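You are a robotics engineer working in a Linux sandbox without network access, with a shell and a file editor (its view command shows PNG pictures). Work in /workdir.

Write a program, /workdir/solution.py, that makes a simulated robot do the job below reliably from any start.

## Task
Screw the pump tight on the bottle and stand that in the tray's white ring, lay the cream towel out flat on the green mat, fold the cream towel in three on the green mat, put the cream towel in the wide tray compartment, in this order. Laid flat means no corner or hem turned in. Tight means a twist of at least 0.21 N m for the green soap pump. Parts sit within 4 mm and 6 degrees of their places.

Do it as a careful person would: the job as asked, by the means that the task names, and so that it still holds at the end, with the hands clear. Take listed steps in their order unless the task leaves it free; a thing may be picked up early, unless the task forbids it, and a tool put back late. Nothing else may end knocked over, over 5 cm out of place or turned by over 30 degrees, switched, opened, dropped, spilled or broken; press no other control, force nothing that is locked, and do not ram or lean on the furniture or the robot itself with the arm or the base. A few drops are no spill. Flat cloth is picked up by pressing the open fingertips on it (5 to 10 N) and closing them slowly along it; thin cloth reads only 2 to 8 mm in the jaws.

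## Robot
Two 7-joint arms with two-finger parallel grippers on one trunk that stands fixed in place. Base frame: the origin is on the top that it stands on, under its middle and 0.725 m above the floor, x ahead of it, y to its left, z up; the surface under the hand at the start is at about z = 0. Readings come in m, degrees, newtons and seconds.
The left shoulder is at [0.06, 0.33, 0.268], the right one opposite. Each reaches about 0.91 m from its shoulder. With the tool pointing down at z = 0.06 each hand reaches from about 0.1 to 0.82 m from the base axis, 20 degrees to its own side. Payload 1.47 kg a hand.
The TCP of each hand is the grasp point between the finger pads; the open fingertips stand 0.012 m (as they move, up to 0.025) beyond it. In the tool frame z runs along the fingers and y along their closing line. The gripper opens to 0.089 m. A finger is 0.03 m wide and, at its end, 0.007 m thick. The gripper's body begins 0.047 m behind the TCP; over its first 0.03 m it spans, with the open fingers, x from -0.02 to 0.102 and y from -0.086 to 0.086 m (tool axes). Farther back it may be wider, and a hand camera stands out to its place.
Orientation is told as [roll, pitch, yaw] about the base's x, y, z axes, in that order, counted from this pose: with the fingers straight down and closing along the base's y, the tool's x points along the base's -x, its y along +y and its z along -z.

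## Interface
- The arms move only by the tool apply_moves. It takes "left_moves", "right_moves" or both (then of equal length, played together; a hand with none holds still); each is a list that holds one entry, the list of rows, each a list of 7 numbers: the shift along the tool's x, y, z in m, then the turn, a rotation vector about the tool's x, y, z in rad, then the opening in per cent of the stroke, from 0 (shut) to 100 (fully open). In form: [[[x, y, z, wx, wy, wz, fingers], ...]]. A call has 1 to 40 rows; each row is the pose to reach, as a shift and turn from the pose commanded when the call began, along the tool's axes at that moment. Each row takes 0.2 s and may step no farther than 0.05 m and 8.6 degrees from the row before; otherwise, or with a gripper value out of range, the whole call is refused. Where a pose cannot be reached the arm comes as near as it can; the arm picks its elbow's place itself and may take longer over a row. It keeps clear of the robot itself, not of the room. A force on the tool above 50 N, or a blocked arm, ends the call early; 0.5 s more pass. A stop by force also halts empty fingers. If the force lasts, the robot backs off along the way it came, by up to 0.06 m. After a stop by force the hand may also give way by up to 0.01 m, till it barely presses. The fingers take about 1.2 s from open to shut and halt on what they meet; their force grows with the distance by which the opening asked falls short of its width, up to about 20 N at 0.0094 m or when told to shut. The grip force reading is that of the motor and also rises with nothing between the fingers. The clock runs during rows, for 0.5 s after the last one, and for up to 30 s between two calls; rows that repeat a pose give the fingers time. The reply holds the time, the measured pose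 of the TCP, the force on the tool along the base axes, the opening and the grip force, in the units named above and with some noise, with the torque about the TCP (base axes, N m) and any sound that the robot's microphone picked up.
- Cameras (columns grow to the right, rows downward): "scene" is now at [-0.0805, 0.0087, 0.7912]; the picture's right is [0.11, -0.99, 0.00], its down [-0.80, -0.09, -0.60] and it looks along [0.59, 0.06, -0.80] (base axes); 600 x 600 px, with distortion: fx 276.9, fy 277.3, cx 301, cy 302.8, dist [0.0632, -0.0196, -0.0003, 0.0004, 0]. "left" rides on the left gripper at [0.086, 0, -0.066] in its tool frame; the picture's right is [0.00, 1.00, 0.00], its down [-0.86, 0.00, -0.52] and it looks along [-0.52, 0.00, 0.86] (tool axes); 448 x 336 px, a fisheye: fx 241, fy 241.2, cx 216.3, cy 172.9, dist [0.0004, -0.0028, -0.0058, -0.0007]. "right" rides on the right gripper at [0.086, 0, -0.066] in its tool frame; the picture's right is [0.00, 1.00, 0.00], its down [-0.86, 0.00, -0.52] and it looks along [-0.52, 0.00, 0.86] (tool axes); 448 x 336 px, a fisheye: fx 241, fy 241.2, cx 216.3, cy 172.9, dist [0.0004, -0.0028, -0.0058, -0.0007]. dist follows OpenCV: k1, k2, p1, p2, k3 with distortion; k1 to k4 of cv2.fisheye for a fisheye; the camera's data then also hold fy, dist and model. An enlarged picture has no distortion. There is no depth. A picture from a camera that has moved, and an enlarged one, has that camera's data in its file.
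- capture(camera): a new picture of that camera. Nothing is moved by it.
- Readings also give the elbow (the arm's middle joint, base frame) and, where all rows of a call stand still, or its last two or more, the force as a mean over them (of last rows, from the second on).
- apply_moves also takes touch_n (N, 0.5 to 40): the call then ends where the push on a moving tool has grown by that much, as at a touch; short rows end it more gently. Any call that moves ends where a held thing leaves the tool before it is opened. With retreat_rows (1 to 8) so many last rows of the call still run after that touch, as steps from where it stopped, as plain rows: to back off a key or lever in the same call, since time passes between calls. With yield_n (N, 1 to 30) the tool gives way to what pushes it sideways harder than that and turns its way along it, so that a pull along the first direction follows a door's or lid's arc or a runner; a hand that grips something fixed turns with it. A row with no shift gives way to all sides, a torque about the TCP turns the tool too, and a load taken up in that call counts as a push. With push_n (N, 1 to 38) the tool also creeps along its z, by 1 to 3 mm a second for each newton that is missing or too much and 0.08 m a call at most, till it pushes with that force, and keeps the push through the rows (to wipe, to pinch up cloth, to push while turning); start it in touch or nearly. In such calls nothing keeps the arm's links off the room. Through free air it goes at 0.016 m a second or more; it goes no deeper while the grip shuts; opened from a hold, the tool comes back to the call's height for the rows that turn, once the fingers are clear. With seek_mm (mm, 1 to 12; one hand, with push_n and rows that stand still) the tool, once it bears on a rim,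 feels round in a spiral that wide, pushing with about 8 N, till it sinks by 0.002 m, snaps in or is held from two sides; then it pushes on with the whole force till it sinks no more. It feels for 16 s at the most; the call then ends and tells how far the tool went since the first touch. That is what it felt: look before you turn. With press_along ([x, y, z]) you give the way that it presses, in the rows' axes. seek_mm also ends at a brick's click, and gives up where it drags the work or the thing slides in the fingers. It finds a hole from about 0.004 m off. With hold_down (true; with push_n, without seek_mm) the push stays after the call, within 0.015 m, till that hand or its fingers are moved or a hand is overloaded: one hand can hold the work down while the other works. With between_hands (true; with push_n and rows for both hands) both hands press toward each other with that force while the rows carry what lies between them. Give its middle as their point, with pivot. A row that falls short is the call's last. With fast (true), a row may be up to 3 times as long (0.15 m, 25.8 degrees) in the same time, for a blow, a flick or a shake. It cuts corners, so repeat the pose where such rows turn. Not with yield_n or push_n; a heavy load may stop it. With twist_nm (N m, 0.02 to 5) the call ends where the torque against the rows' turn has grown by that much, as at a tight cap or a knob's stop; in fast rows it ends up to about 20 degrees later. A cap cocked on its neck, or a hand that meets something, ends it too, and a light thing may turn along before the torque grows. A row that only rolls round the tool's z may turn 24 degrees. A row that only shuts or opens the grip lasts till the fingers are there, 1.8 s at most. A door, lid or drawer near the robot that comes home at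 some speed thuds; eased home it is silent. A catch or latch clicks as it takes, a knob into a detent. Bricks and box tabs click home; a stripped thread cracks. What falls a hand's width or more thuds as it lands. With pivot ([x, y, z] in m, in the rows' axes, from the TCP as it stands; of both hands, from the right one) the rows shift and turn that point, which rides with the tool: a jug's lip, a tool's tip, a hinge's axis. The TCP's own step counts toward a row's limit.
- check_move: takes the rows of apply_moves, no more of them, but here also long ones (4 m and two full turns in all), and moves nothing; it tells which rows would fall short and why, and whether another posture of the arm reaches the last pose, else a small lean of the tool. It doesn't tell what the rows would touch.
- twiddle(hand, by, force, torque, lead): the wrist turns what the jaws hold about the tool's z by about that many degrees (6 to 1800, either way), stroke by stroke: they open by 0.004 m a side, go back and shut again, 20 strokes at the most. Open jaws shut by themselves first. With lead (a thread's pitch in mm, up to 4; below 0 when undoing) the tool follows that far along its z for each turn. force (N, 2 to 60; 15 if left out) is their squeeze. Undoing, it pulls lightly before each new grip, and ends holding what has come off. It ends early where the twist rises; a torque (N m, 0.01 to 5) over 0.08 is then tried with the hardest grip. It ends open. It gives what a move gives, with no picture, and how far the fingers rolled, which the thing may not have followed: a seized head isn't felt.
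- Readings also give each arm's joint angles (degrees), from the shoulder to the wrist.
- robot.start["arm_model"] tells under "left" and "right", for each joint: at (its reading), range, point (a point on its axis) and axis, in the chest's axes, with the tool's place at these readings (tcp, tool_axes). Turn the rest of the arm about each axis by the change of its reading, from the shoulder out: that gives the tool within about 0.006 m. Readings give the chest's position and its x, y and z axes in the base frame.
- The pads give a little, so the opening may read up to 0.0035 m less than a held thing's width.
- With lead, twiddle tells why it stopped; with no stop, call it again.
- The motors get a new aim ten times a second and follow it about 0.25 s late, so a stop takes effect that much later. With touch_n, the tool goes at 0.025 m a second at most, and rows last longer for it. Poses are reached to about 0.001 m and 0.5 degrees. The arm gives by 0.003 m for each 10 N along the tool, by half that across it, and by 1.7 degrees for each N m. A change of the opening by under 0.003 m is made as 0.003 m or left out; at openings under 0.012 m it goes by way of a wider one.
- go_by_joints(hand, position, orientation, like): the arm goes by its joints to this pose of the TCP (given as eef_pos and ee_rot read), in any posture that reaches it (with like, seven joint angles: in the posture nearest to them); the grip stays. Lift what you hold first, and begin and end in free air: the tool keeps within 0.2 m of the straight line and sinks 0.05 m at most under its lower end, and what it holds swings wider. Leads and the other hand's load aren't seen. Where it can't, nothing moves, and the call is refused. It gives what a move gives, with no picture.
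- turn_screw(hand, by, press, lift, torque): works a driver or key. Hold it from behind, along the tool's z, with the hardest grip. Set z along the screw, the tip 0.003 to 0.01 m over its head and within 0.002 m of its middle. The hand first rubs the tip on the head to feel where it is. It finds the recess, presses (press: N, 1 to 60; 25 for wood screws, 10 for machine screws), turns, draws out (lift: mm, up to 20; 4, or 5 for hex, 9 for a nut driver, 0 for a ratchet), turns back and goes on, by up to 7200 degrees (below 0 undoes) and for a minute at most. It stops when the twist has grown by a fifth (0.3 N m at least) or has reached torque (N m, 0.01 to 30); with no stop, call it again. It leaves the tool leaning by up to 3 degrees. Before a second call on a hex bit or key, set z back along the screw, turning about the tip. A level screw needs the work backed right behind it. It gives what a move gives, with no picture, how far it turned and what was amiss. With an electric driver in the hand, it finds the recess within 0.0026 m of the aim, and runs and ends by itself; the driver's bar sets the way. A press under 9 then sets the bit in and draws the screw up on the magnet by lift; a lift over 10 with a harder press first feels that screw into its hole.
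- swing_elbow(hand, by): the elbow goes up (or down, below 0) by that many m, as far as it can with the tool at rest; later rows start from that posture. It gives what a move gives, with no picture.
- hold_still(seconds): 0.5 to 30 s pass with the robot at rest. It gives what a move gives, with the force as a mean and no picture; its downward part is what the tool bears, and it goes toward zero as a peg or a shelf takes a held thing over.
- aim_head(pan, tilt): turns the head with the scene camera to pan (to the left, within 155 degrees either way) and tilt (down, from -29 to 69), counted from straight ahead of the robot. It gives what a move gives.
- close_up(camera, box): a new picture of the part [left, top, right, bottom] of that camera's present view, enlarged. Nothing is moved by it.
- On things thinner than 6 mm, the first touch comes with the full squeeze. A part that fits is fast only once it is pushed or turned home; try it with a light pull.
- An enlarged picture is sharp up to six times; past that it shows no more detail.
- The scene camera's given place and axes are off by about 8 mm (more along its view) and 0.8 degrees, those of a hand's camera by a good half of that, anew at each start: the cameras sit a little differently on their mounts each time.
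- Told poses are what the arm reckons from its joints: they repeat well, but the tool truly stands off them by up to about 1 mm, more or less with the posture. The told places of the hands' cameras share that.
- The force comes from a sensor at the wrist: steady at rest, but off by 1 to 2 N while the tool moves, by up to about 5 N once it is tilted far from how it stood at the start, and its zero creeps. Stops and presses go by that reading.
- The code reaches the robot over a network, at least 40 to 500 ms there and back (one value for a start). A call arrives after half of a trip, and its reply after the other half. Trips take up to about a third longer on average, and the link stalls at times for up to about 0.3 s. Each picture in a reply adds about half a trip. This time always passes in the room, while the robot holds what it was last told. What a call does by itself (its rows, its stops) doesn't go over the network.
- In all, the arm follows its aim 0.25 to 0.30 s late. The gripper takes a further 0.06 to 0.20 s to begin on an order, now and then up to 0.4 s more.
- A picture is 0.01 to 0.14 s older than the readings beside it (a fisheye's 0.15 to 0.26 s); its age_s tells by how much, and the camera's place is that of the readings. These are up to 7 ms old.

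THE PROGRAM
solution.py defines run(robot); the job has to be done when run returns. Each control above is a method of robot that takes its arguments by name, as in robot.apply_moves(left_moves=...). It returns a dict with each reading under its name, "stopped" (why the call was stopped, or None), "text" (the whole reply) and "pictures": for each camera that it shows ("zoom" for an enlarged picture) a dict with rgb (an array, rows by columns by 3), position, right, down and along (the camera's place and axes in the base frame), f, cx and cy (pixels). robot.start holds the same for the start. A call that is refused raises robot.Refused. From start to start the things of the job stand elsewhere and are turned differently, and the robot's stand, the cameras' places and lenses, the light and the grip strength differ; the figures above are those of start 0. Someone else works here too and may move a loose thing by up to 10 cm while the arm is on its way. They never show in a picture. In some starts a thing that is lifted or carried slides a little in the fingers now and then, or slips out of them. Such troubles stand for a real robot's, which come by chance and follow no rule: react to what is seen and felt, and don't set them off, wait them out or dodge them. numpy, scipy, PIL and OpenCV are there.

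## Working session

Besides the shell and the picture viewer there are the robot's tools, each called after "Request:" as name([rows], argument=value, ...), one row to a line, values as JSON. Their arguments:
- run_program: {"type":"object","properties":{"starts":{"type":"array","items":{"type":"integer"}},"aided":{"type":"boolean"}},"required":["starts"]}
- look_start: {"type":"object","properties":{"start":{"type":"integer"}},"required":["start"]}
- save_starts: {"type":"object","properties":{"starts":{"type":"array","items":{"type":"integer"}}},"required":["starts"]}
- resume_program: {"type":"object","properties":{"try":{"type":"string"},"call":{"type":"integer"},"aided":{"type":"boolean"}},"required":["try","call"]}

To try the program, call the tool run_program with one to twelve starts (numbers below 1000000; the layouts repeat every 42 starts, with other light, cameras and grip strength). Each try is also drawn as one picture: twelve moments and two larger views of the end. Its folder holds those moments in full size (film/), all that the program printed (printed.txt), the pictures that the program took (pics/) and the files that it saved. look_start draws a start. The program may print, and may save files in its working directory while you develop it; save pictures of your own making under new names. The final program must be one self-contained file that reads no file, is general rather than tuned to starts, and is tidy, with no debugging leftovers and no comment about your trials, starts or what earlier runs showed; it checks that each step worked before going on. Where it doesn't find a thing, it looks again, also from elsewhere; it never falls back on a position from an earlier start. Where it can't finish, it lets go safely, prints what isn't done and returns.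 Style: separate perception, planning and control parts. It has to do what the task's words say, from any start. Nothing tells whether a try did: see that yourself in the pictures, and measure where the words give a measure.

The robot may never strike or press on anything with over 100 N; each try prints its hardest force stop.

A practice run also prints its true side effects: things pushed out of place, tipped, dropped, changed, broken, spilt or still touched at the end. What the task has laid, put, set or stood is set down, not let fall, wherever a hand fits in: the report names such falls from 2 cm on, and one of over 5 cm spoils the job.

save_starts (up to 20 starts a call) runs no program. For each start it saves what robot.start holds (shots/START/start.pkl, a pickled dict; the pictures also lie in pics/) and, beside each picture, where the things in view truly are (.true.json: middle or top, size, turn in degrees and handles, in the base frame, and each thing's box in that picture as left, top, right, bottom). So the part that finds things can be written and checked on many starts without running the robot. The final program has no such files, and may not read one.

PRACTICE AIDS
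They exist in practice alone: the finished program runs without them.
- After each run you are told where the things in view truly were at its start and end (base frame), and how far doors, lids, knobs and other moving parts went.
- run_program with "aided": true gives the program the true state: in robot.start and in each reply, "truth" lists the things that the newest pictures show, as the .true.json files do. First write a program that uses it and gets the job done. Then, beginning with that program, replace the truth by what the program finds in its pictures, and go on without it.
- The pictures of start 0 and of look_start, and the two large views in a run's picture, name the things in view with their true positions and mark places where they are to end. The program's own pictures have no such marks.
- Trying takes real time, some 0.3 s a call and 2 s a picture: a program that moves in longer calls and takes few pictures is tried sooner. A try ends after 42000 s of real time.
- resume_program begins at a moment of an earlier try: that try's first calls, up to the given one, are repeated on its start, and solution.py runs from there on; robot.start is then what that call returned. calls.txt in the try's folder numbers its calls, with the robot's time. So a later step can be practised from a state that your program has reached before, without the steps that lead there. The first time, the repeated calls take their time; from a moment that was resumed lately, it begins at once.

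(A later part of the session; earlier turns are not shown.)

View /tmp/q.png

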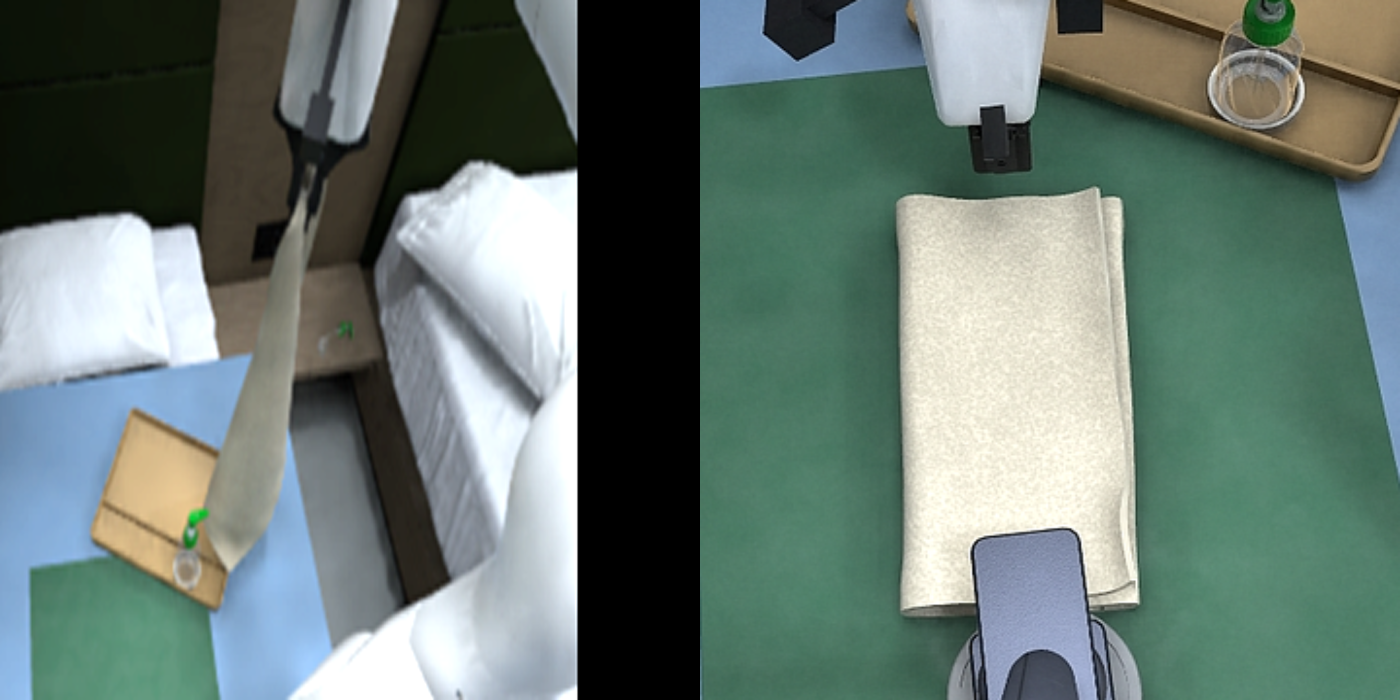

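```bash
cd /workdir; wc -l src/*.py; cat src/37_cloth_plan.py
```

```text
    33 src/00_head.py
   107 src/10_geom.py
   107 src/20_pic.py
   109 src/21_scene.py
   179 src/22_pump_see.py
   237 src/24_towel_see.py
   122 src/30_arm.py
   181 src/35_plan.py
   165 src/36_pump_plan.py
   394 src/37_cloth_plan.py
   188 src/40_rig.py
   185 src/45_eyes.py
   424 src/50_pump.py
   216 src/60_towel.py
   124 src/62_laundry.py
    15 src/90_run.py
  2786 total
# ---------------------------------------------------------------- planning: the towel

PINCH_HEIGHT = 0.02
FINGER_REACH = 0.025            # of the shut fingers beyond the TCP
HOVER_HEIGHT = 0.12
LAY_HEIGHT = 0.009              # of the fingertips when they let go
HANG_HEIGHT = 0.495
HEM_INSET = 0.014               # from a hem to the middle of the fingers that pinch it
SIDE_INSET = 0.02               # and from the hem's end
HEM_OPENING = 0.036
HEM_BITE = HEM_INSET + HEM_OPENING / 2          # the depth of the cloth that such a pinch gathers
PACKET_INSET = 0.012            # from the end of the folded towel to the middle of the fingers
PACKET_OPENING = 0.07
DIAGONAL_SPAN = 0.41
LAYER = 0.006
DOUBLED_SIZE = np.array([0.48, 0.22])
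FIRST_FLAP = TOWEL_SIZE[0] / 3 - 0.01         # the rest of a third goes into the crease
TRAY_SLIDE = 0.035              # how far the tray may be moved out of the way
TRAY_TURN = 22.0
FEET = [(0.0, 0.0, 0.052), (0.06, 0.33, 0.075), (0.06, -0.33, 0.075)]         # of the pole and the arms: x, y, radius


def compartment(tray):
    return Box(tray.world(*COMPARTMENT_IN_TRAY), tray.yaw + 90, COMPARTMENT_SIZE[::-1])


def gap_to_circles(points, circles):
    return np.min([np.linalg.norm(points[..., :2] - (x, y), axis=-1) - radius for x, y, radius in circles], axis=0)


class Sites:
    """Rates places for the towel: on the mat, give or take `overhang`, and clear of all that stands about."""

    def __init__(self, room, overhang, tray=None):
        self.clutter, self.mat, self.view = room.clutter, room.mat, room.clutter.view
        points, tray = self.view.points, tray or room.tray
        bottle = [(*tray.world(*RING_IN_TRAY)[:2], 0.045)]
        wishes = [(tray.distance(points), 0.025, 0.015), (room.clutter.field, 0.035, 0.012), (points[..., 0], 0.06, 0.02),
                  (gap_to_circles(points, FEET), 0.03, 0.02), (gap_to_circles(points, bottle), 0.06, 0.025)]
        self.crowding = sum((np.maximum(wish - gap, 0) / scale) ** 2 + np.maximum(-gap, 0) / 0.003
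                            for gap, wish, scale in wishes)
        self.field = self.crowding + (np.maximum(room.mat.distance(points) + 0.012, 0) / overhang) ** 2

    def _costs(self, centres, yaw, size):
        shape = Box([0, 0], yaw, size)
        values = self.view.at(self.field, centres[:, None] + np.vstack([shape.grid(45, 2), shape.grid(2, 27), shape.grid(7, 5)]))
        return values.max(1) + 2 * values.mean(1) + np.sum((centres[:, :2] - [0.4, 0.0]) ** 2, axis=1) / 0.25 ** 2

    def cost(self, box):
        return float(self._costs(box.centre[None], box.yaw, box.size)[0])

    def sweep_cost(self, middle, yaw, length):
        """The cost of hanging the towel low over a line; the small things about would tip at its touch."""
        line = Box(middle, yaw, [length, 0]).grid(31, 1)
        nearness = max(0.035 - self.clutter.distance(line).min(), 0)
        return 0.1 * float(self.view.at(self.crowding, line).max()) + (nearness / 0.016) ** 2

    def best(self, size):
        """The better sites for a rectangle as (cost, box), the best first; they differ in their bearings."""
        found = []
        for quarter, slant in itertools.product((0, 90), (0, -6, 6, -15, 15, -30, 30, 45)):
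            yaw, centre = 90 + wrap(self.mat.yaw + quarter + slant - 90, 180), self.mat.centre
            for reach in (0.4, 0.05):
                centres = Box(centre, self.mat.yaw, [reach, reach]).grid(17, 17)
                costs = self._costs(centres, yaw, size)
                centre = centres[costs.argmin()]
            found.append((costs.min() + abs(slant) / 60, Box(centre, yaw, size)))
        found.sort(key=lambda site: site[0])
        return [site for i, site in enumerate(found) if site[0] < found[0][0] + 6
                and all(abs(wrap(site[1].yaw - better.yaw, 180)) > 10 for _, better in found[:i])]


class Pinch:
    """A way of pinching the cloth at a point.

    `outlet` is the bearing in which the cloth leaves the fingers; they close across it, turned by `twist`."""

    def __init__(self, point, outlet, twist, opening, cost=0.0, lean=0.0, scoop=0.0):
        self.point, self.outlet, self.twist, self.opening, self.cost, self.lean = point, outlet, twist, opening, cost, lean
        self.axes = turn(heading(outlet - 90), scoop) @ tool(outlet + twist, lean)

    def pose(self, height):
        tip = self.point + UP * (height - PINCH_HEIGHT + 0.015 * abs(np.sin(np.radians(self.lean))))
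        return tip - self.axes[:, 2] * PINCH_HEIGHT, self.axes

    def held(self, tips, outlet, lean=(0.0, 0.0), level=False):
        """The pose that has the fingertips at a place and the outlet turned to a bearing; `level` keeps the pinch's own lean."""
        axes = tool(outlet + self.twist, *lean) @ TOOL_DOWN @ tool(0, self.lean * level)
        return tips - axes[:, 2] * FINGER_REACH, axes


class Way:
    """A script that begins over a pinch and goes on from it."""

    def __init__(self, pinch, poses, cost=0.0):
        self.pinch, self.cost = pinch, pinch.cost + cost
        self.poses = [pinch.pose(HOVER_HEIGHT), pinch.pose(PINCH_HEIGHT)] + poses


def fingers_clear(room, point, yaw, opening):
    """Whether the open fingertips can land at a point without meeting the tray's walls, the robot or anything else."""
    spots = Box(point, yaw, [0.034, opening + 0.03]).grid(3, 7)
    walls = room.tray.distance(spots)
    inside = compartment(room.tray).distance(spots).max() < 0
    return ((inside or walls.min() > 0.004) and gap_to_circles(spots, FEET).min() > 0.005
            and room.clutter.distance(spots).min() > 0)


def pinches_among(room, places, outlet, opening, scoop=0.0, count=2):
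    """Pinches at the cheapest of the places (cost, point, twist) that are clear, with the hand turned and leant variously."""
    places = sorted(((cost + 2 * count_near(room.misses, point, 0.008), point, twist) for cost, point, twist in places),
                    key=lambda place: place[0])
    clear = [place for place in places if fingers_clear(room, place[1], outlet + place[2], opening)]
    return [Pinch(room.floor(point), outlet, twist + flip, opening, cost + abs(lean) / 20, lean, scoop)
            for cost, point, twist in clear[:count] for flip in (0, 180) for lean in (0, 25, -25)]


def corner_pinches(room, corner):
    """Wide pinches that gather a corner from both sides."""
    places = [(60 * more + abs(twist) / 30, corner.point + heading(corner.inward) * (0.025 + more), twist)
              for more in (0.0, 0.01, 0.025, 0.045, 0.075) for twist in (0, -20, 20, -45, 45, 90)]
    return pinches_among(room, places, corner.inward, 0.071)


def hem_pinches(room, hem, corner, freely=False):
    """Pinches that raise a ridge along a hem, near one of its ends; `freely` admits skew ones and those farther in."""
    along = hem.along if corner is hem.corners[0] else -hem.along
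    places = [(40 * more + (240 if freely else 120) * deeper + abs(skew) / 20,
               corner.point + along * (SIDE_INSET + more) - hem.outward * (HEM_INSET + deeper), 90 + skew)
              for more in (0.0, 0.02, 0.04) for deeper in (0.0, 0.01, 0.025) for skew in ((0, -20, 20) if freely else (0,))]
    return pinches_among(room, places, bearing(-hem.outward), HEM_OPENING, count=10 if freely else 2)


def from_foot(hand, point):
    return point - [0.06, 0.33 * SIDE[hand], 0.07]


def strain(hand, point):
    """How hard a point is on an arm: too near its foot, too far away, or across the pole."""
    distance = np.linalg.norm(from_foot(hand, point))
    return (max(0.22 - distance, 0) / 0.03 + max(distance - 0.68, 0) / 0.05
            + (point[1] * SIDE[hand] < 0.05) * max(0.2 - point[0], 0) / 0.04)


def leaning(hand, point, angle):
    """A lean (angle, bearing) that eases a point: outwards for reach, inwards near the arm's own foot."""
    offset, angle = from_foot(hand, point), min(angle, 25) if point[2] < 0.08 else angle
    if np.linalg.norm(offset[:2]) < 0.32 and np.linalg.norm(offset) < 0.45:
        return 0.9 * angle, bearing(-offset - [0.15, 0, 0])
    return (angle, bearing(offset)) if np.linalg.norm(offset) > 0.55 else (0, 0)


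class Lay:
    """Holding the towel up by two points and drawing it down on a site.

    The site's first side points from the right hand to the left one; the hands go across it, `sense` times to its right.
    `span` is the distance between the fingertips, and `bite` the depth of the cloth that is gathered in them."""

    def __init__(self, points, over, site, sense, spans, bite):
        self.points, self.site, self.span, self.onward = points, site, spans[1], -site.across * sense
        self.first_yaw = 90 + wrap(bearing(points["left"] - points["right"]) - 90)
        self.swivel = 90 + wrap(site.yaw - 90) - self.first_yaw
        depth, onward = site.size[1], self.onward
        hang, end = depth - bite, site.centre + onward * (depth / 2 - bite + 0.003)
        self.start = site.centre - onward * (depth / 2 + 0.033)
        self.frames = [(over + (self.start - over) * t + UP * (hang + 0.075 - 0.03 * t), self.swivel * t, spans[0])
                       for t in np.linspace(0, 1, 2 + int(abs(self.swivel) // 45))]
        self.frames += [(middle, self.swivel, self.span) for middle in (
            self.start + onward * 0.07 + UP * (hang - 0.03), end + onward * 0.004 + UP * 0.035, end + UP * LAY_HEIGHT)]

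    def track(self, hand):
        """The hand's places, with the angle that the towel has turned by then."""
        return [(middle + heading(self.first_yaw + swivel) * span / 2 * SIDE[hand], swivel)
                for middle, swivel, span in self.frames]

    def cost(self, sites):
        """How awkward it is likely to be; infinite where the hands would cross."""
        slants = np.abs([self.first_yaw - 90, self.first_yaw + self.swivel - 90])
        if slants.max() > 112:
            return np.inf
        strains = [strain(hand, point) for hand in HANDS
                   for point in (self.points[hand], self.track(hand)[-4][0], self.track(hand)[-1][0])]
        return (0.5 * np.sum((slants / 90) ** 2) + abs(self.swivel) / 150 + 0.6 * sum(strains)
                + sites.sweep_cost(self.start, self.site.yaw, self.span + 2 * SIDE_INSET))

    def ways(self, hand, pinches, slacks=(0,)):
        track = self.track(hand)
        return [Way(pinch, [pinch.pose(0.07)]
                    + [pinch.held(p, pinch.outlet + swivel + slack, leaning(hand, p, lean)) for p, swivel in track],
                    abs(slack) / 40 + lean / 125) for pinch in pinches for slack in slacks for lean in (0, 25, 50)]


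class Trail:
    """Lifting the towel by one point and drawing it down again, so that its lowest corner lies out on the site."""

    def __init__(self, site, hand):
        self.site, self.hand, self.aside = site, hand, site.along * SIDE[hand]
        self.start, self.outlet = site.centre - self.aside * 0.07, bearing(-self.aside)
        self.points = [self.start + self.aside * run + UP * height
                       for run, height in ((0.0, HANG_HEIGHT), (0.08, 0.415), (0.29, 0.195), (0.29, 0.035))]

    def ways(self, pinches):
        return [Way(pinch, [pinch.pose(0.2)]
                    + [pinch.held(p, self.outlet + slack, leaning(self.hand, p, lean)) for p in self.points],
                    abs(slack) / 120 + lean / 250)
                for pinch in pinches for slack in (0, -60, 60, -120, 120) for lean in (0, 25, 50)]

    def is_whole(self, tail):
        """Whether the tail came down as early as it does when the towel hangs from a corner."""
        return (tail - self.start) @ self.aside < 0.11

    def lays(self, tail):
        """Laying the towel down doubled, with its tail in the other hand."""
        return [Lay({self.hand: self.points[2], OTHER[self.hand]: tail}, self.site.centre, self.site, sense,
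                    (0.34, DIAGONAL_SPAN), 0.02) for sense in (1, -1)]


def trails(room, sites, corner):
    """Choices (cost, trail, hand, ways) for trailing the towel from a corner; the hand must not hide the tail from the head."""
    pinches = corner_pinches(room, corner)
    for (cost, site), half_turn, hand in itertools.product(sites.best(DOUBLED_SIZE), (0, 180), HANDS):
        trail = Trail(site.facing(site.yaw + half_turn), hand)
        cost += (min(lay.cost(sites) for lay in trail.lays(trail.start)) + strain(hand, corner.point)
                 + 8 * max(-trail.aside[0] - 0.2, 0))
        yield cost, trail, hand, lambda trail=trail: trail.ways(pinches)


def hem_lays(room, sites, places, hem):
    """Choices (cost, (lay, hem, face), ways of a hand) for laying the towel out on one of the places (cost, box) by a hem.

    The face that is up stays up (1) or, if need be, comes to lie below (-1)."""
    square = {corner: corner.clean and corner.angle > 70 for corner in hem.corners}
    pinches = {c: hem_pinches(room, hem, c) if square[c] else corner_pinches(room, c) for c in hem.corners}
    if not all(pinches.values()):
        return
    held = [pinches[corner][0].point for corner in hem.corners]
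    over = at_height(np.mean(held, 0) - hem.outward * 0.35 * hem.depth, 0.0)
    span = min(hem.length - 2 * SIDE_INSET, np.linalg.norm(held[0] - held[1]))
    for (cost, site), half_turn, sense, face in itertools.product(places, (0, 180), (1, -1), (1, -1)):
        corners = dict(zip(HANDS, hem.corners[::-sense * face]))
        lay = Lay({hand: corners[hand].point for hand in HANDS}, over, site.facing(site.yaw + half_turn + 90 * (not hem.long)),
                  sense, (span - 0.005, span + 0.005), HEM_BITE)
        yield (hem.fault + cost + lay.cost(sites) + (face < 0) * (3 if all(square.values()) else 5), (lay, hem, face),
               lambda hand, lay=lay, at=corners: lay.ways(hand, pinches[at[hand]], (0,) if square[at[hand]] else (0, -30, 30)))


def diagonal_lays(room, sites, trail, held, pose, tail):
    """Choices for laying the trailed towel down doubled, with its tail in the second hand."""
    hand, other = trail.hand, OTHER[trail.hand]
    pinches = {hand: [Pinch(at_height(pose[0], 0.0), trail.outlet, held.twist, held.opening)],
               other: corner_pinches(room, tail)}

    def ways(lay, h):
        found = lay.ways(h, pinches[h], (0, -30, 30, -70, 70))
        for way in found if h == hand else []:
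            way.poses[:3] = [pose] * 3
        return found
    return [(lay.cost(sites), lay, lambda h, lay=lay: ways(lay, h)) for lay in trail.lays(tail.point)]


def fold_ways(pinches, crease, out, tip_over, below):
    """Turning the flap that lies towards `out` over a crease, onto cloth that is `below` thick."""
    ways = []
    for pinch in pinches:
        reach, poses = 2 * (pinch.point - crease) @ out - 0.012 - pinch.opening / 2, []
        for angle in (25, 60, 90, 120, 155, 180):
            share, rise = (1 - np.cos(np.radians(angle))) / 2, np.sin(np.radians(angle)) * 0.36 * reach
            axes = turn(np.cross(out, UP), tip_over * angle / 180) @ pinch.axes
            tips = pinch.point - out * reach * share + UP * (rise + 0.004 + angle / 180 * (below + 0.004 + tip_over / 7000))
            poses.append((tips - axes[:, 2] * FINGER_REACH, axes))
        away = poses[-1][0] - axes[:, 2] * 0.04
        ways.append(Way(pinch, poses + [(away, axes), (away + UP * 0.06, axes)]))
    return ways


def folds(room, box, tips, flap, below):
    """Choices for turning a flap over with both hands, from the end that the box faces; `tips` are the cloth's corners."""
    crease = box.world(box.size[0] / 2 - flap, 0)
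    hem = Hem(tips[3], tips[0], False)

    def ways_of(corners, tip_over, freely):
        return lambda hand: fold_ways(hem_pinches(room, hem, corners[hand], freely), crease, box.along, tip_over, below)
    return [(cost - hem.along[1] * sense, box, ways_of(dict(zip(HANDS, hem.corners[::-sense])), tip_over, freely))
            for sense in (1, -1) if hem.along[1] * sense > -0.4
            for cost, tip_over, freely in ((0.0, 45, False), (1.5, 0, False), (2.5, 0, True))]


def stow_ways(room, packet, shun):
    """Taking the folded towel by one end, carrying it to the tray and drawing it down into the compartment.

    The end towards the point `shun` is left alone. Cloth that sticks out ahead of the fingers must not be dragged."""
    place, length, ways = compartment(room.tray), max(packet.size[0], TOWEL_SIZE[1]), []
    for end, sense in itertools.product((1, -1), (1, -1)):
        if shun is not None and packet.local(shun)[0] * end > 0:
            continue
        places = [(70 * abs(aside) + 100 * deeper, packet.world(end * (packet.size[0] / 2 - PACKET_INSET - deeper), aside), 90)
                  for aside in (0.0, -0.02, 0.02) for deeper in np.linspace(0, 0.05, 9)]
        for pinch in pinches_among(room, places, bearing(-end * packet.along), PACKET_OPENING, scoop=8.0, count=3):
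            ahead, aside = packet.local(pinch.point) * end
            onward, inset = place.along * sense, packet.size[0] / 2 - ahead
            drop, loose = length - inset, max(inset - PACKET_OPENING / 2, 0)
            last = (place.centre + onward * (length / 2 - inset - 0.019) + place.across * sense * aside
                    + UP * (TRAY_FLOOR + LAY_HEIGHT + LAYER))
            first = at_height(last - onward * (drop + 0.005), TRAY_FLOOR + drop + 0.01)
            passing = [gap_to_circles(np.linspace(packet.centre, first, 12), thing[:, [0, 1, 3]]).min()
                       for thing in room.things.values()]
            height = drop + (0.155 if min(passing, default=1.0) < 0.11 else 0.065)
            points = [at_height(first + onward * 0.01, height), first, first + onward * 0.06 - UP * 0.05,
                      last - onward * (0.035 - 1.4 * loose) + UP * (0.018 + loose), last, last + UP * 0.1]
            lifted, outlet = [pinch.pose(0.05), (at_height(packet.centre, height + FINGER_REACH), pinch.axes)], bearing(-onward)
            for tilt, level in itertools.product((0, 25, -25, 45), (True, False) if pinch.lean else (True,)):
                ways.append(Way(pinch, lifted + [pinch.held(p, outlet, (tilt, outlet), level) for p in points],
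                                abs(tilt - 10) / 50 + abs(wrap(outlet - pinch.outlet)) / 150 + 4 * (not level) + 60 * loose))
    return ways


def roomier_tray(room):
    """A place close by for the tray that leaves the flat towel much more of the mat, or None."""
    def cost(tray):
        return Sites(room, 0.025, tray).best(TOWEL_SIZE + [0.02, 0.06])[0][0]
    least, best, away = cost(room.tray) - 3.5, None, bearing(room.tray.centre - room.mat.centre)
    for share, aside in itertools.product((0, 0.5, -0.5, 1, -1), (0, 30, -30, 60, -60)) if least > 3 else ():
        tray = Box(room.tray.centre + heading(away + aside) * TRAY_SLIDE, room.tray.yaw + share * TRAY_TURN, TRAY_SIZE)
        if room.clutter.distance(tray.grid(15, 15)).min() > 0:
            least, best = min((least, best), (cost(tray) + abs(share), tray), key=lambda option: option[0])
    return best


def tray_slides(room, goal, towel):
    """Ways of taking the tray by a wall and sliding it to a goal; the best ones need no twist from the fingers."""
    tray, ways = room.tray, []
    shift, spin = goal.centre - tray.centre, goal.yaw - tray.yaw
    torque = 0.16 ** 2 * np.radians(spin)           # of the friction under the tray, if its force equals the shift
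    for (middle, normal, length), aside, twist, lean in itertools.product(sides(tray), np.linspace(-1, 1, 9),
                                                                          (90, 270), (0, 25, -25)):
        wall = Box(middle - normal * TRAY_WALL / 2 + np.cross(UP, normal) * aside * (length / 2 - 0.038),
                   bearing(normal), [0.06, 0.05])
        if abs(tray.local(wall.centre)[0] - DIVIDER_IN_TRAY) > 0.028 and wall.distance(towel.points).min() > 0.02:
            twisting = (abs(torque - np.cross(wall.centre - tray.centre, shift)[2])
                        / np.hypot(np.linalg.norm(shift), torque / 0.16))
            pinch = Pinch(at_height(wall.centre, TRAY_FLOOR + 0.009), wall.yaw, twist, 0.03,
                          twisting / 0.03 + abs(lean) / 12, lean)
            grip, axes = pinch.pose(PINCH_HEIGHT)
            end, axes = goal.world(*tray.local(grip), grip[2]), turn(UP, spin) @ axes
            ways.append(Way(pinch, [(end, axes), (end + UP * 0.08, axes)]))
    return ways


class Chooser:
    """Rehearses the more promising of some choices and takes the best; after setbacks it varies its choice."""

    def __init__(self, planner):
        self.planner, self.doubt, self.chance = planner, 0.0, np.random.default_rng(0)

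    def _best(self, choices, rehearse, most=10):
        found = []
        costed = [(choice[0] + self.doubt * self.chance.normal(), choice[1:]) for choice in choices if np.isfinite(choice[0])]
        for cost, choice in sorted(costed, key=lambda pair: pair[0])[:most]:
            if len(found) == 3 or any(merit - paid > 11.0 - cost for merit, paid, _ in found):
                break
            merit, result = rehearse(*choice)
            found += [(merit, cost, result)] if result else []
        return max(found, key=lambda option: option[0] - option[1])[2] if found else None

    def _costs(self, ways):
        return np.array([way.cost for way in ways]) + 0.3 * self.doubt * self.chance.normal(size=len(ways))

    def one(self, choices, now):
        """For choices (cost, subject, hand, ways): the best subject, hand, plans and ways; or None."""
        def rehearse(subject, hand, make_ways):
            ways = make_ways()
            plans = ways and self.planner.one(hand, [way.poses for way in ways], now, self._costs(ways))
            plan = plans and self.planner.reachable(hand, plans, now)
            return (plan.merit + 5.5, (subject, hand, plans, ways)) if plan else (0.0, None)
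        return self._best(choices, rehearse)

    def two(self, choices, now, from_here=()):
        """For choices (cost, subject, ways of a hand): the best subject, plans and pinches, in the order of moving; or None."""
        def rehearse(subject, ways_of):
            ways = {hand: ways_of(hand) for hand in HANDS}
            plans = all(ways.values()) and self.planner.both({h: [way.poses for way in ways[h]] for h in HANDS}, now,
                                                             {h: self._costs(ways[h]) for h in HANDS}, from_here)
            for order in (HANDS, HANDS[::-1]) if plans else ():
                places, moving = dict(now), [hand for hand in order if hand not in from_here]
                for hand in moving:
                    if not self.planner.route(hand, plans[hand].joints[0], places):
                        break
                    places[hand] = plans[hand].joints[0]
                else:
                    return plans["left"].merit, (subject, plans, {h: ways[h][plans[h].index].pinch for h in moving})
            return 0.0, None
        return self._best(choices, rehearse)
```

```bash
cd /workdir; cat src/60_towel.py
```

```text
# ---------------------------------------------------------------- the job: the towel

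class Cloth:
    """The hands' skills with the towel."""

    def __init__(self, rig, eyes):
        self.rig, self.eyes, self.room, self.chooser = rig, eyes, rig.planner.room, Chooser(rig.planner)
        self.seen = self.held_end = None

    def look(self, around, height):
        """The towel's outline, seen with the arms out of the way."""
        self.rig.rest_both()
        self.seen = self.eyes.find_towel(around, height)
        self.room.clutter.update(self.seen)
        return self.seen

    def still_there(self):
        if self.seen.has_moved(self.eyes.towel(self.seen.around, self.seen.height)):
            raise Mishap("the towel has moved")

    def pinch(self, pinches, push=8):
        """Sets the fingertips of these hands on the cloth, then shuts them slowly along it."""
        rig = self.rig
        if not rig.follow({hand: [pinch.pose(0.055)] for hand, pinch in pinches.items()}, step=0.03,
                          grips={hand: percent(pinch.opening) for hand, pinch in pinches.items()}):
            raise Mishap("the hands don't get down to the towel")
        for hand, pinch in pinches.items():
            rig.move(hand, pinch.pose(0.008), step=0.004, touch_n=3)
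            if "out of reach" in rig.reply["text"] and rig.tips(hand)[2] > pinch.point[2] + 0.016:
                rig.planner.bar(hand, rig.joints()[hand])
                self.room.misses = self.room.misses + [pinch.point]
                raise Mishap(f"the {hand} hand doesn't get down to the towel")
        for hand in pinches:
            for _ in range(3):
                grips = np.linspace(percent(rig.gap(hand)), 0, 2 + int(rig.gap(hand) / 0.016))
                down = (rig.pose(hand)[1].T @ -UP).tolist()
                if rig.set_fingers([hand], *[grips[0]] * 3, *grips, push_n=push, press_along=down):
                    break
        rig.follow({hand: [(rig.pose(hand)[0] + UP * 0.008, rig.pose(hand)[1])] for hand in pinches})
        missed = [pinch.point for hand, pinch in pinches.items() if not rig.holds(hand)]
        self.room.misses = self.room.misses + missed if missed else []
        if missed:
            raise Mishap("the fingers closed on nothing")

    def let_go(self, hands, grip=50):
        rig = self.rig
        rig.set_fingers(hands, grip)
        rig.follow({hand: [(rig.pose(hand)[0] + UP * 0.08, rig.pose(hand)[1])] for hand in hands}, step=0.025)

    def carry(self, scripts, **options):
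        """Moves hands that must get through and keep their hold on the cloth."""
        if not self.rig.follow(scripts, **options) or not all(map(self.rig.holds, scripts)):
            raise Mishap(self.rig.stopped() or "the towel was lost or a pose was out of reach")

    def take(self, plans, pinches):
        """Brings the hands over their places, one after the other, and pinches."""
        for hand in pinches:
            self.rig.begin(hand, [plans[hand]], check=False)
        if len(pinches) > 1:
            if not self.rig.in_reach({hand: plans[hand].poses[1:] for hand in HANDS}):
                for hand in HANDS:
                    self.rig.planner.bar(hand, plans[hand].joints[0])
                raise Mishap("the arms would be in each other's way")
            self.still_there()
        self.pinch(pinches)

    def stretch(self, limit):
        """Draws the hands apart until the cloth is taut; gives the distance between the fingertips."""
        rig = self.rig
        between = rig.tips("left") - rig.tips("right")
        more = unit(between) * (limit - np.linalg.norm(between)) / 2
        rig.follow({hand: [(rig.pose(hand)[0] + more * SIDE[hand], rig.pose(hand)[1])] for hand in HANDS}, step=0.004, touch_n=3)
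        return float(np.linalg.norm(rig.tips("left") - rig.tips("right")))

    def lay(self, lay, plans, widest):
        """Lifts the towel with both hands, draws it taut and lays it down."""
        self.carry({hand: plans[hand].poses[2:-3] for hand in HANDS}, step=0.035, smooth=True)
        wider = lay.site.along * (self.stretch(widest) - 0.002 - lay.span) / 2
        poses = {hand: [(position + wider * SIDE[hand], axes) for position, axes in plans[hand].poses[-3:]] for hand in HANDS}
        self.carry({hand: poses[hand][:2] for hand in HANDS}, step=0.02, smooth=True)
        ends = {hand: poses[hand][2] for hand in HANDS}
        for hand, (position, axes) in ends.items():
            if self.room.tray.distance(position + axes[:, 2] * FINGER_REACH) < 0.036:
                ends[hand] = position + UP * TRAY_HEIGHT, axes
        self.carry({hand: [end] for hand, end in ends.items()}, step=0.01)
        self.let_go(HANDS)

    def slide_tray(self, goal):
        """Takes the tray by a wall, slides it towards a goal and looks where it is; False if it wasn't taken."""
        rig = self.rig
        ways = tray_slides(self.room, goal, self.seen)
        found = self.chooser.one([(0.0, None, hand, lambda: ways) for hand in HANDS], rig.joints())
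        if not found:
            return False
        hand, taken = found[1], False
        plan = rig.begin(hand, found[2])
        pinch = ways[plan.index].pinch
        rig.carry(hand, pinch.pose(0.04), step=0.02, grip=percent(pinch.opening), rest=2)
        if rig.move(hand, plan.poses[1], step=0.004, touch_n=4):
            rig.set_fingers([hand], 20, 10, 0)
            taken = rig.holds(hand)
        if taken:
            rig.move(hand, plan.poses[2], step=0.004, step_angle=1.5, touch_n=20)
        self.let_go([hand], 35)
        rig.rest_both()
        self.eyes.follow_tray(0.0)
        return taken

    def make_room(self):
        """Moves the tray a little aside where the flat towel would hardly fit beside it, and back where that was too far."""
        room = self.room
        home, goal = room.tray, roomier_tray(room)
        for _ in range(3):
            if not (goal and self.slide_tray(goal)) or np.linalg.norm(room.tray.centre - home.centre) < TRAY_SLIDE + 0.005:
                return
            goal = Box(goal.centre, room.tray.yaw, TRAY_SIZE)

    def homes(self):
        """The best sites (cost, box) for the flat towel, rated also by how well the arms can fold it there."""
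        rated = []
        for cost, site in Sites(self.room, 0.025).best(TOWEL_SIZE)[:4]:
            ends = [folds(self.room, box, [Corner(point, 0.0) for point in box.corners()], FIRST_FLAP, LAYER)
                    for box in (site, site.facing(site.yaw + 180))]
            chosen = [self.chooser.two(choices, dict.fromkeys(HANDS, REST_POSTURE)) for choices in ends]
            rated.append((1.5 * cost - 0.6 * min(found[1]["left"].merit if found else -10.0 for found in chosen), site))
        least = min(cost for cost, _ in rated)
        return [(cost - least, site) for cost, site in rated if cost < least + 4]

    def lay_by_hem(self, sites, places, hems):
        """Lays the towel out by one of the hems; gives the lay, that hem and the face that is up, or None if the arms can't."""
        choices = [choice for hem in hems for choice in hem_lays(self.room, sites, places, hem)]
        chosen = self.chooser.two(choices, self.rig.joints())
        if not chosen:
            return None
        (lay, hem, face), plans, pinches = chosen
        self.take(plans, pinches)
        self.lay(lay, plans, hem.length - 2 * SIDE_INSET + 0.02)
        return lay, hem, face

    def lay_by_diagonal(self, sites, corner):
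        """Trails the towel from a corner, takes the corner that trails last, and lays it doubled; gives that corner, or None."""
        rig = self.rig
        found = self.chooser.one(trails(self.room, sites, corner), rig.joints())
        if not found:
            return None
        trail, hand, plans, ways = found
        plan = rig.begin(hand, plans)
        held, tail, chosen = ways[plan.index].pinch, corner, None
        self.still_there()
        self.pinch({hand: held})
        self.carry({hand: plan.poses[2:4]}, step=0.035, smooth=True, rest=3)
        self.carry({hand: plan.poses[4:6]}, step=0.02, smooth=True)
        trailed = self.eyes.towel(trail.site.centre)
        if len(trailed.points):
            tail = trailed.far_end(at_height(rig.pose(hand)[0], 0.0), -trail.aside)
            if trail.is_whole(tail.point):
                choices = diagonal_lays(self.room, sites, trail, held, rig.pose(hand), tail)
                chosen = self.chooser.two(choices, rig.joints(), [hand])
        if chosen:
            self.take(*chosen[1:])
            self.lay(*chosen[:2], DIAGONAL_SPAN)
        else:
            top, axes = plan.poses[3]
            self.carry({hand: [(top, axes), (at_height(top, 0.33), axes), plan.poses[6]]}, step=0.03, smooth=True)
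            self.let_go([hand])
            self.chooser.doubt += 0.5
        return tail

    def fold(self, boxes, flap, below):
        """Turns a flap over from the hardest of the ends that the boxes face, and gives that box.

        Gives None unless the arms can do them all."""
        options = [self.chooser.two(folds(self.room, box, self.seen.tips(box), flap, below), self.rig.joints()) for box in boxes]
        if not all(options):
            return None
        box, plans, pinches = min(options, key=lambda option: option[1]["left"].merit)
        self.take(plans, pinches)
        self.carry({hand: plans[hand].poses[2:-2] for hand in HANDS}, step=0.015, step_angle=5)
        self.rig.set_fingers(HANDS, 25)
        self.rig.follow({hand: plans[hand].poses[-2:] for hand in HANDS}, step=0.012)
        return box

    def stow(self, packet, by_other_end):
        """Carries the folded towel into the compartment; False if no arm can."""
        ways = stow_ways(self.room, packet, self.held_end if by_other_end else None)
        found = self.chooser.one([(0.0, packet, hand, lambda: ways) for hand in HANDS], self.rig.joints())
        if not found:
            return False
        hand = found[1]
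        plan = self.rig.begin(hand, found[2])
        self.still_there()
        self.pinch({hand: ways[plan.index].pinch}, 10)
        self.carry({hand: plan.poses[2:4]}, step=0.02, smooth=True)
        self.carry({hand: plan.poses[4:5]}, step=0.022, step_angle=5, smooth=True, rest=8)
        self.carry({hand: plan.poses[5:-1]}, step=0.012)
        self.held_end = self.rig.tips(hand)
        self.rig.set_fingers([hand], 55)
        self.rig.move(hand, plan.poses[-1], step=0.02)
        return True

    def free_hands(self):
        """Lowers the towel onto the mat if it is held, and lets go."""
        rig = self.rig
        self.chooser.doubt += 0.7
        holding = {hand: rig.pose(hand) for hand in HANDS if rig.holds(hand)}
        middle = np.mean([pose[0] for pose in holding.values()], 0) if holding else np.zeros(3)
        if middle[2] > 0.2:
            home = at_height(Sites(self.room, 0.05).best(DOUBLED_SIZE)[0][1].centre - middle, 0.0)
            rig.follow({hand: [(position + home, axes)] for hand, (position, axes) in holding.items()}, step=0.025, smooth=True)
        if middle[2] > 0.07:
            rig.follow({hand: [(at_height(rig.pose(hand)[0], 0.06), rig.pose(hand)[1])] for hand in holding}, step=0.025)
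        low = [hand for hand in HANDS if rig.pose(hand)[0][2] < 0.3 or hand in holding]
        if low:
            self.let_go(low)
```

```bash
cd /workdir; cat src/62_laundry.py src/90_run.py
```

```text
class Laundry:
    """Lays the towel out, folds it in three and stows it; each step begins with a look at what the last one left."""

    def __init__(self, cloth):
        self.cloth, self.room = cloth, cloth.room
        self.folds, self.lays, self.stalls, self.carries, self.best_share = 0, 0, 0, 0, 0.0
        self.open_end = self.tail = self.homes = self.tray = None
        self.tried = []         # the outward bearings of the hems that have been held since the towel last opened further
        self.stowed = False

    def run(self, watch):
        """`watch` is called before each step, to see that the earlier work still holds."""
        self.room.clutter = Clutter(self.room.mat, self.room.tray, self.cloth.eyes.overviews)
        for _ in range(26):
            try:
                watch()
                self.cloth.rig.tolerance = 0.012
                self.prepare()
                self.step()
                if self.stowed:
                    return
            except Mishap as mishap:
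                print("trying the towel again:", mishap)
                self.cloth.free_hands()
        raise Failure("the towel could not be laid flat, folded and stowed")

    def undone(self):
        return (["laying the towel flat"] * (self.folds == 0) + ["folding it in three"] * (self.folds < 2)
                + ["putting it in the tray"] * (not self.stowed))

    def prepare(self):
        """Makes room for the flat towel, once, and settles where it may lie, again whenever the tray has moved."""
        if self.tray is None:
            self.cloth.look(self.room.mat.centre, LAYER)
            self.cloth.eyes.follow_tray()
            self.tray = self.room.tray
            self.cloth.make_room()
        if self.homes is None or self.tray is not self.room.tray:
            self.homes, self.tray = self.cloth.homes(), self.room.tray

    def step(self):
        """Does what is next, until the folded towel is seen to lie in the compartment."""
        room, carried = self.room, self.carries > 0
        seen = self.cloth.look((compartment(room.tray) if carried else room.mat).centre,
                               LAYER * (0.7 + 0.6 * self.folds) + TRAY_FLOOR * carried)
        box = self.folded_box(seen)
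        if self.folds == 2:
            self.put_away(seen, box)
            return
        self.carries = 0
        if self.folds == 1:
            folded = self.cloth.fold([box], box.size[0] / 2, 2 * LAYER)
        else:
            folded = self.lies_flat(seen) and self.cloth.fold([box, box.facing(box.yaw + 180)], FIRST_FLAP, LAYER)
        if folded:
            self.folds, self.open_end, self.cloth.chooser.doubt = self.folds + 1, folded.yaw + 180, 0.0
            self.stalls, self.best_share, self.tried = 0, 0.0, [folded.yaw]
        else:
            self.folds = 0
            self.spread(seen)

    def put_away(self, seen, packet):
        """Carries the folded towel to the tray unless it lies there well; as each carry rumples it, more and more may pass."""
        self.cloth.eyes.follow_tray()
        overhang = compartment(self.room.tray).distance(seen.points).max()
        inside = overhang < min(0.008 + 0.008 * self.carries, 0.035)
        tucked = packet.size[0] < 0.24 and self.carries < 2
        if (tucked or not inside) and self.cloth.stow(packet, by_other_end=inside):
            self.carries += 1
        elif inside:
            self.stowed = True
        else:
            raise Failure("the folded towel can't be carried to the tray")

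    def folded_box(self, seen):
        """The rectangle that the towel fills; folds that don't show as they should no longer count."""
        box = seen.rectangle()
        filled = seen.share * TOWEL_SIZE.prod() / box.size.prod() > 0.88
        least, most = ([0.2, 0.118], [0.295, 0.175]) if self.carries else ([0.24, 0.118], [0.29, 0.168])
        if self.folds == 2 and not (filled and np.all((least < box.size) & (box.size < most))):
            self.folds, self.open_end = 1, self.open_end + 180
        if self.folds == 1:
            facing = box.facing(self.open_end)
            if filled and np.all(np.abs(facing.size - [0.279, 0.262]) < [0.025, 0.025]):
                return facing
            self.folds = 0
        return box

    def lies_flat(self, seen):
        box, sites = seen.rectangle(), Sites(self.room, 0.025)
        full = Box(box.centre, box.yaw, TOWEL_SIZE)
        return (seen.share > 0.95 and seen.shortfall(full) < min(0.012 + 0.001 * self.lays, 0.018)
                and sites.cost(full) < min(sites.cost(home) for _, home in self.homes) + 8 + 2 * self.lays)

    def spread(self, seen):
        """Does the one thing that is likeliest to bring the towel nearer to lying flat."""
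        cloth, loose = self.cloth, Sites(self.room, 0.05)
        if seen.share > min(self.best_share + 0.03, 0.93):
            self.stalls, self.tried = 0, self.tried[-1:]
        else:
            self.stalls += 1
        self.best_share = max(self.best_share, seen.share)
        hems = seen.hems() if self.stalls < (2 if seen.share < 0.8 else 4) and seen.share > 0.4 else []
        for hem in hems:
            hem.fault += 5 * sum(abs(wrap(bearing(hem.outward) - tried)) < 40 for tried in self.tried)
        elsewhere = [(cost + (5 if seen.share > DOUBLED_SHARE else 1), site) for cost, site in loose.best(TOWEL_SIZE)
                     if all(abs(wrap(site.yaw - home.yaw, 180)) > 10 for _, home in self.homes)]
        laid = cloth.lay_by_hem(loose, self.homes + elsewhere, sorted(hems, key=lambda hem: hem.fault)[:3])
        if laid:
            lay, hem, face = laid
            onward = bearing(lay.onward)
            self.tried = [onward + face * (tried - bearing(hem.outward)) for tried in self.tried] + [onward]
            self.lays += seen.share > 0.9
            return
        self.stalls, self.best_share, self.tried = 0, 0.0, []
        cloth.chooser.doubt += 0.5 * bool(hems)
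        tail = self.tail and seen.share < 0.5 and not self.room.misses and seen.nearest(self.tail.point, 0.02)
        for corner in ([tail] if tail else []) + seen.best_corners(self.room.misses)[:4]:
            self.tail = cloth.lay_by_diagonal(loose, corner)
            if self.tail:
                return
        raise Failure("the towel is out of reach")


# ---------------------------------------------------------------- the job as a whole

def run(robot):
    rig = Rig(robot, Planner(robot.start, Room()))
    eyes = Eyes(rig)
    dispenser, laundry = Dispenser(rig, eyes), Laundry(Cloth(rig, eyes))
    try:
        eyes.survey()
        dispenser.run()
        laundry.run(dispenser.keep)
    except Exception as trouble:        # whatever it is, nothing may stay in the hands
        print(f"giving up: {trouble}; not done:", ", ".join(dispenser.undone() + laundry.undone()) or "clearing the hands")
        for hand in sorted(HANDS, key=rig.gap):
            with contextlib.suppress(Failure):
                rig.set_down(hand)
```

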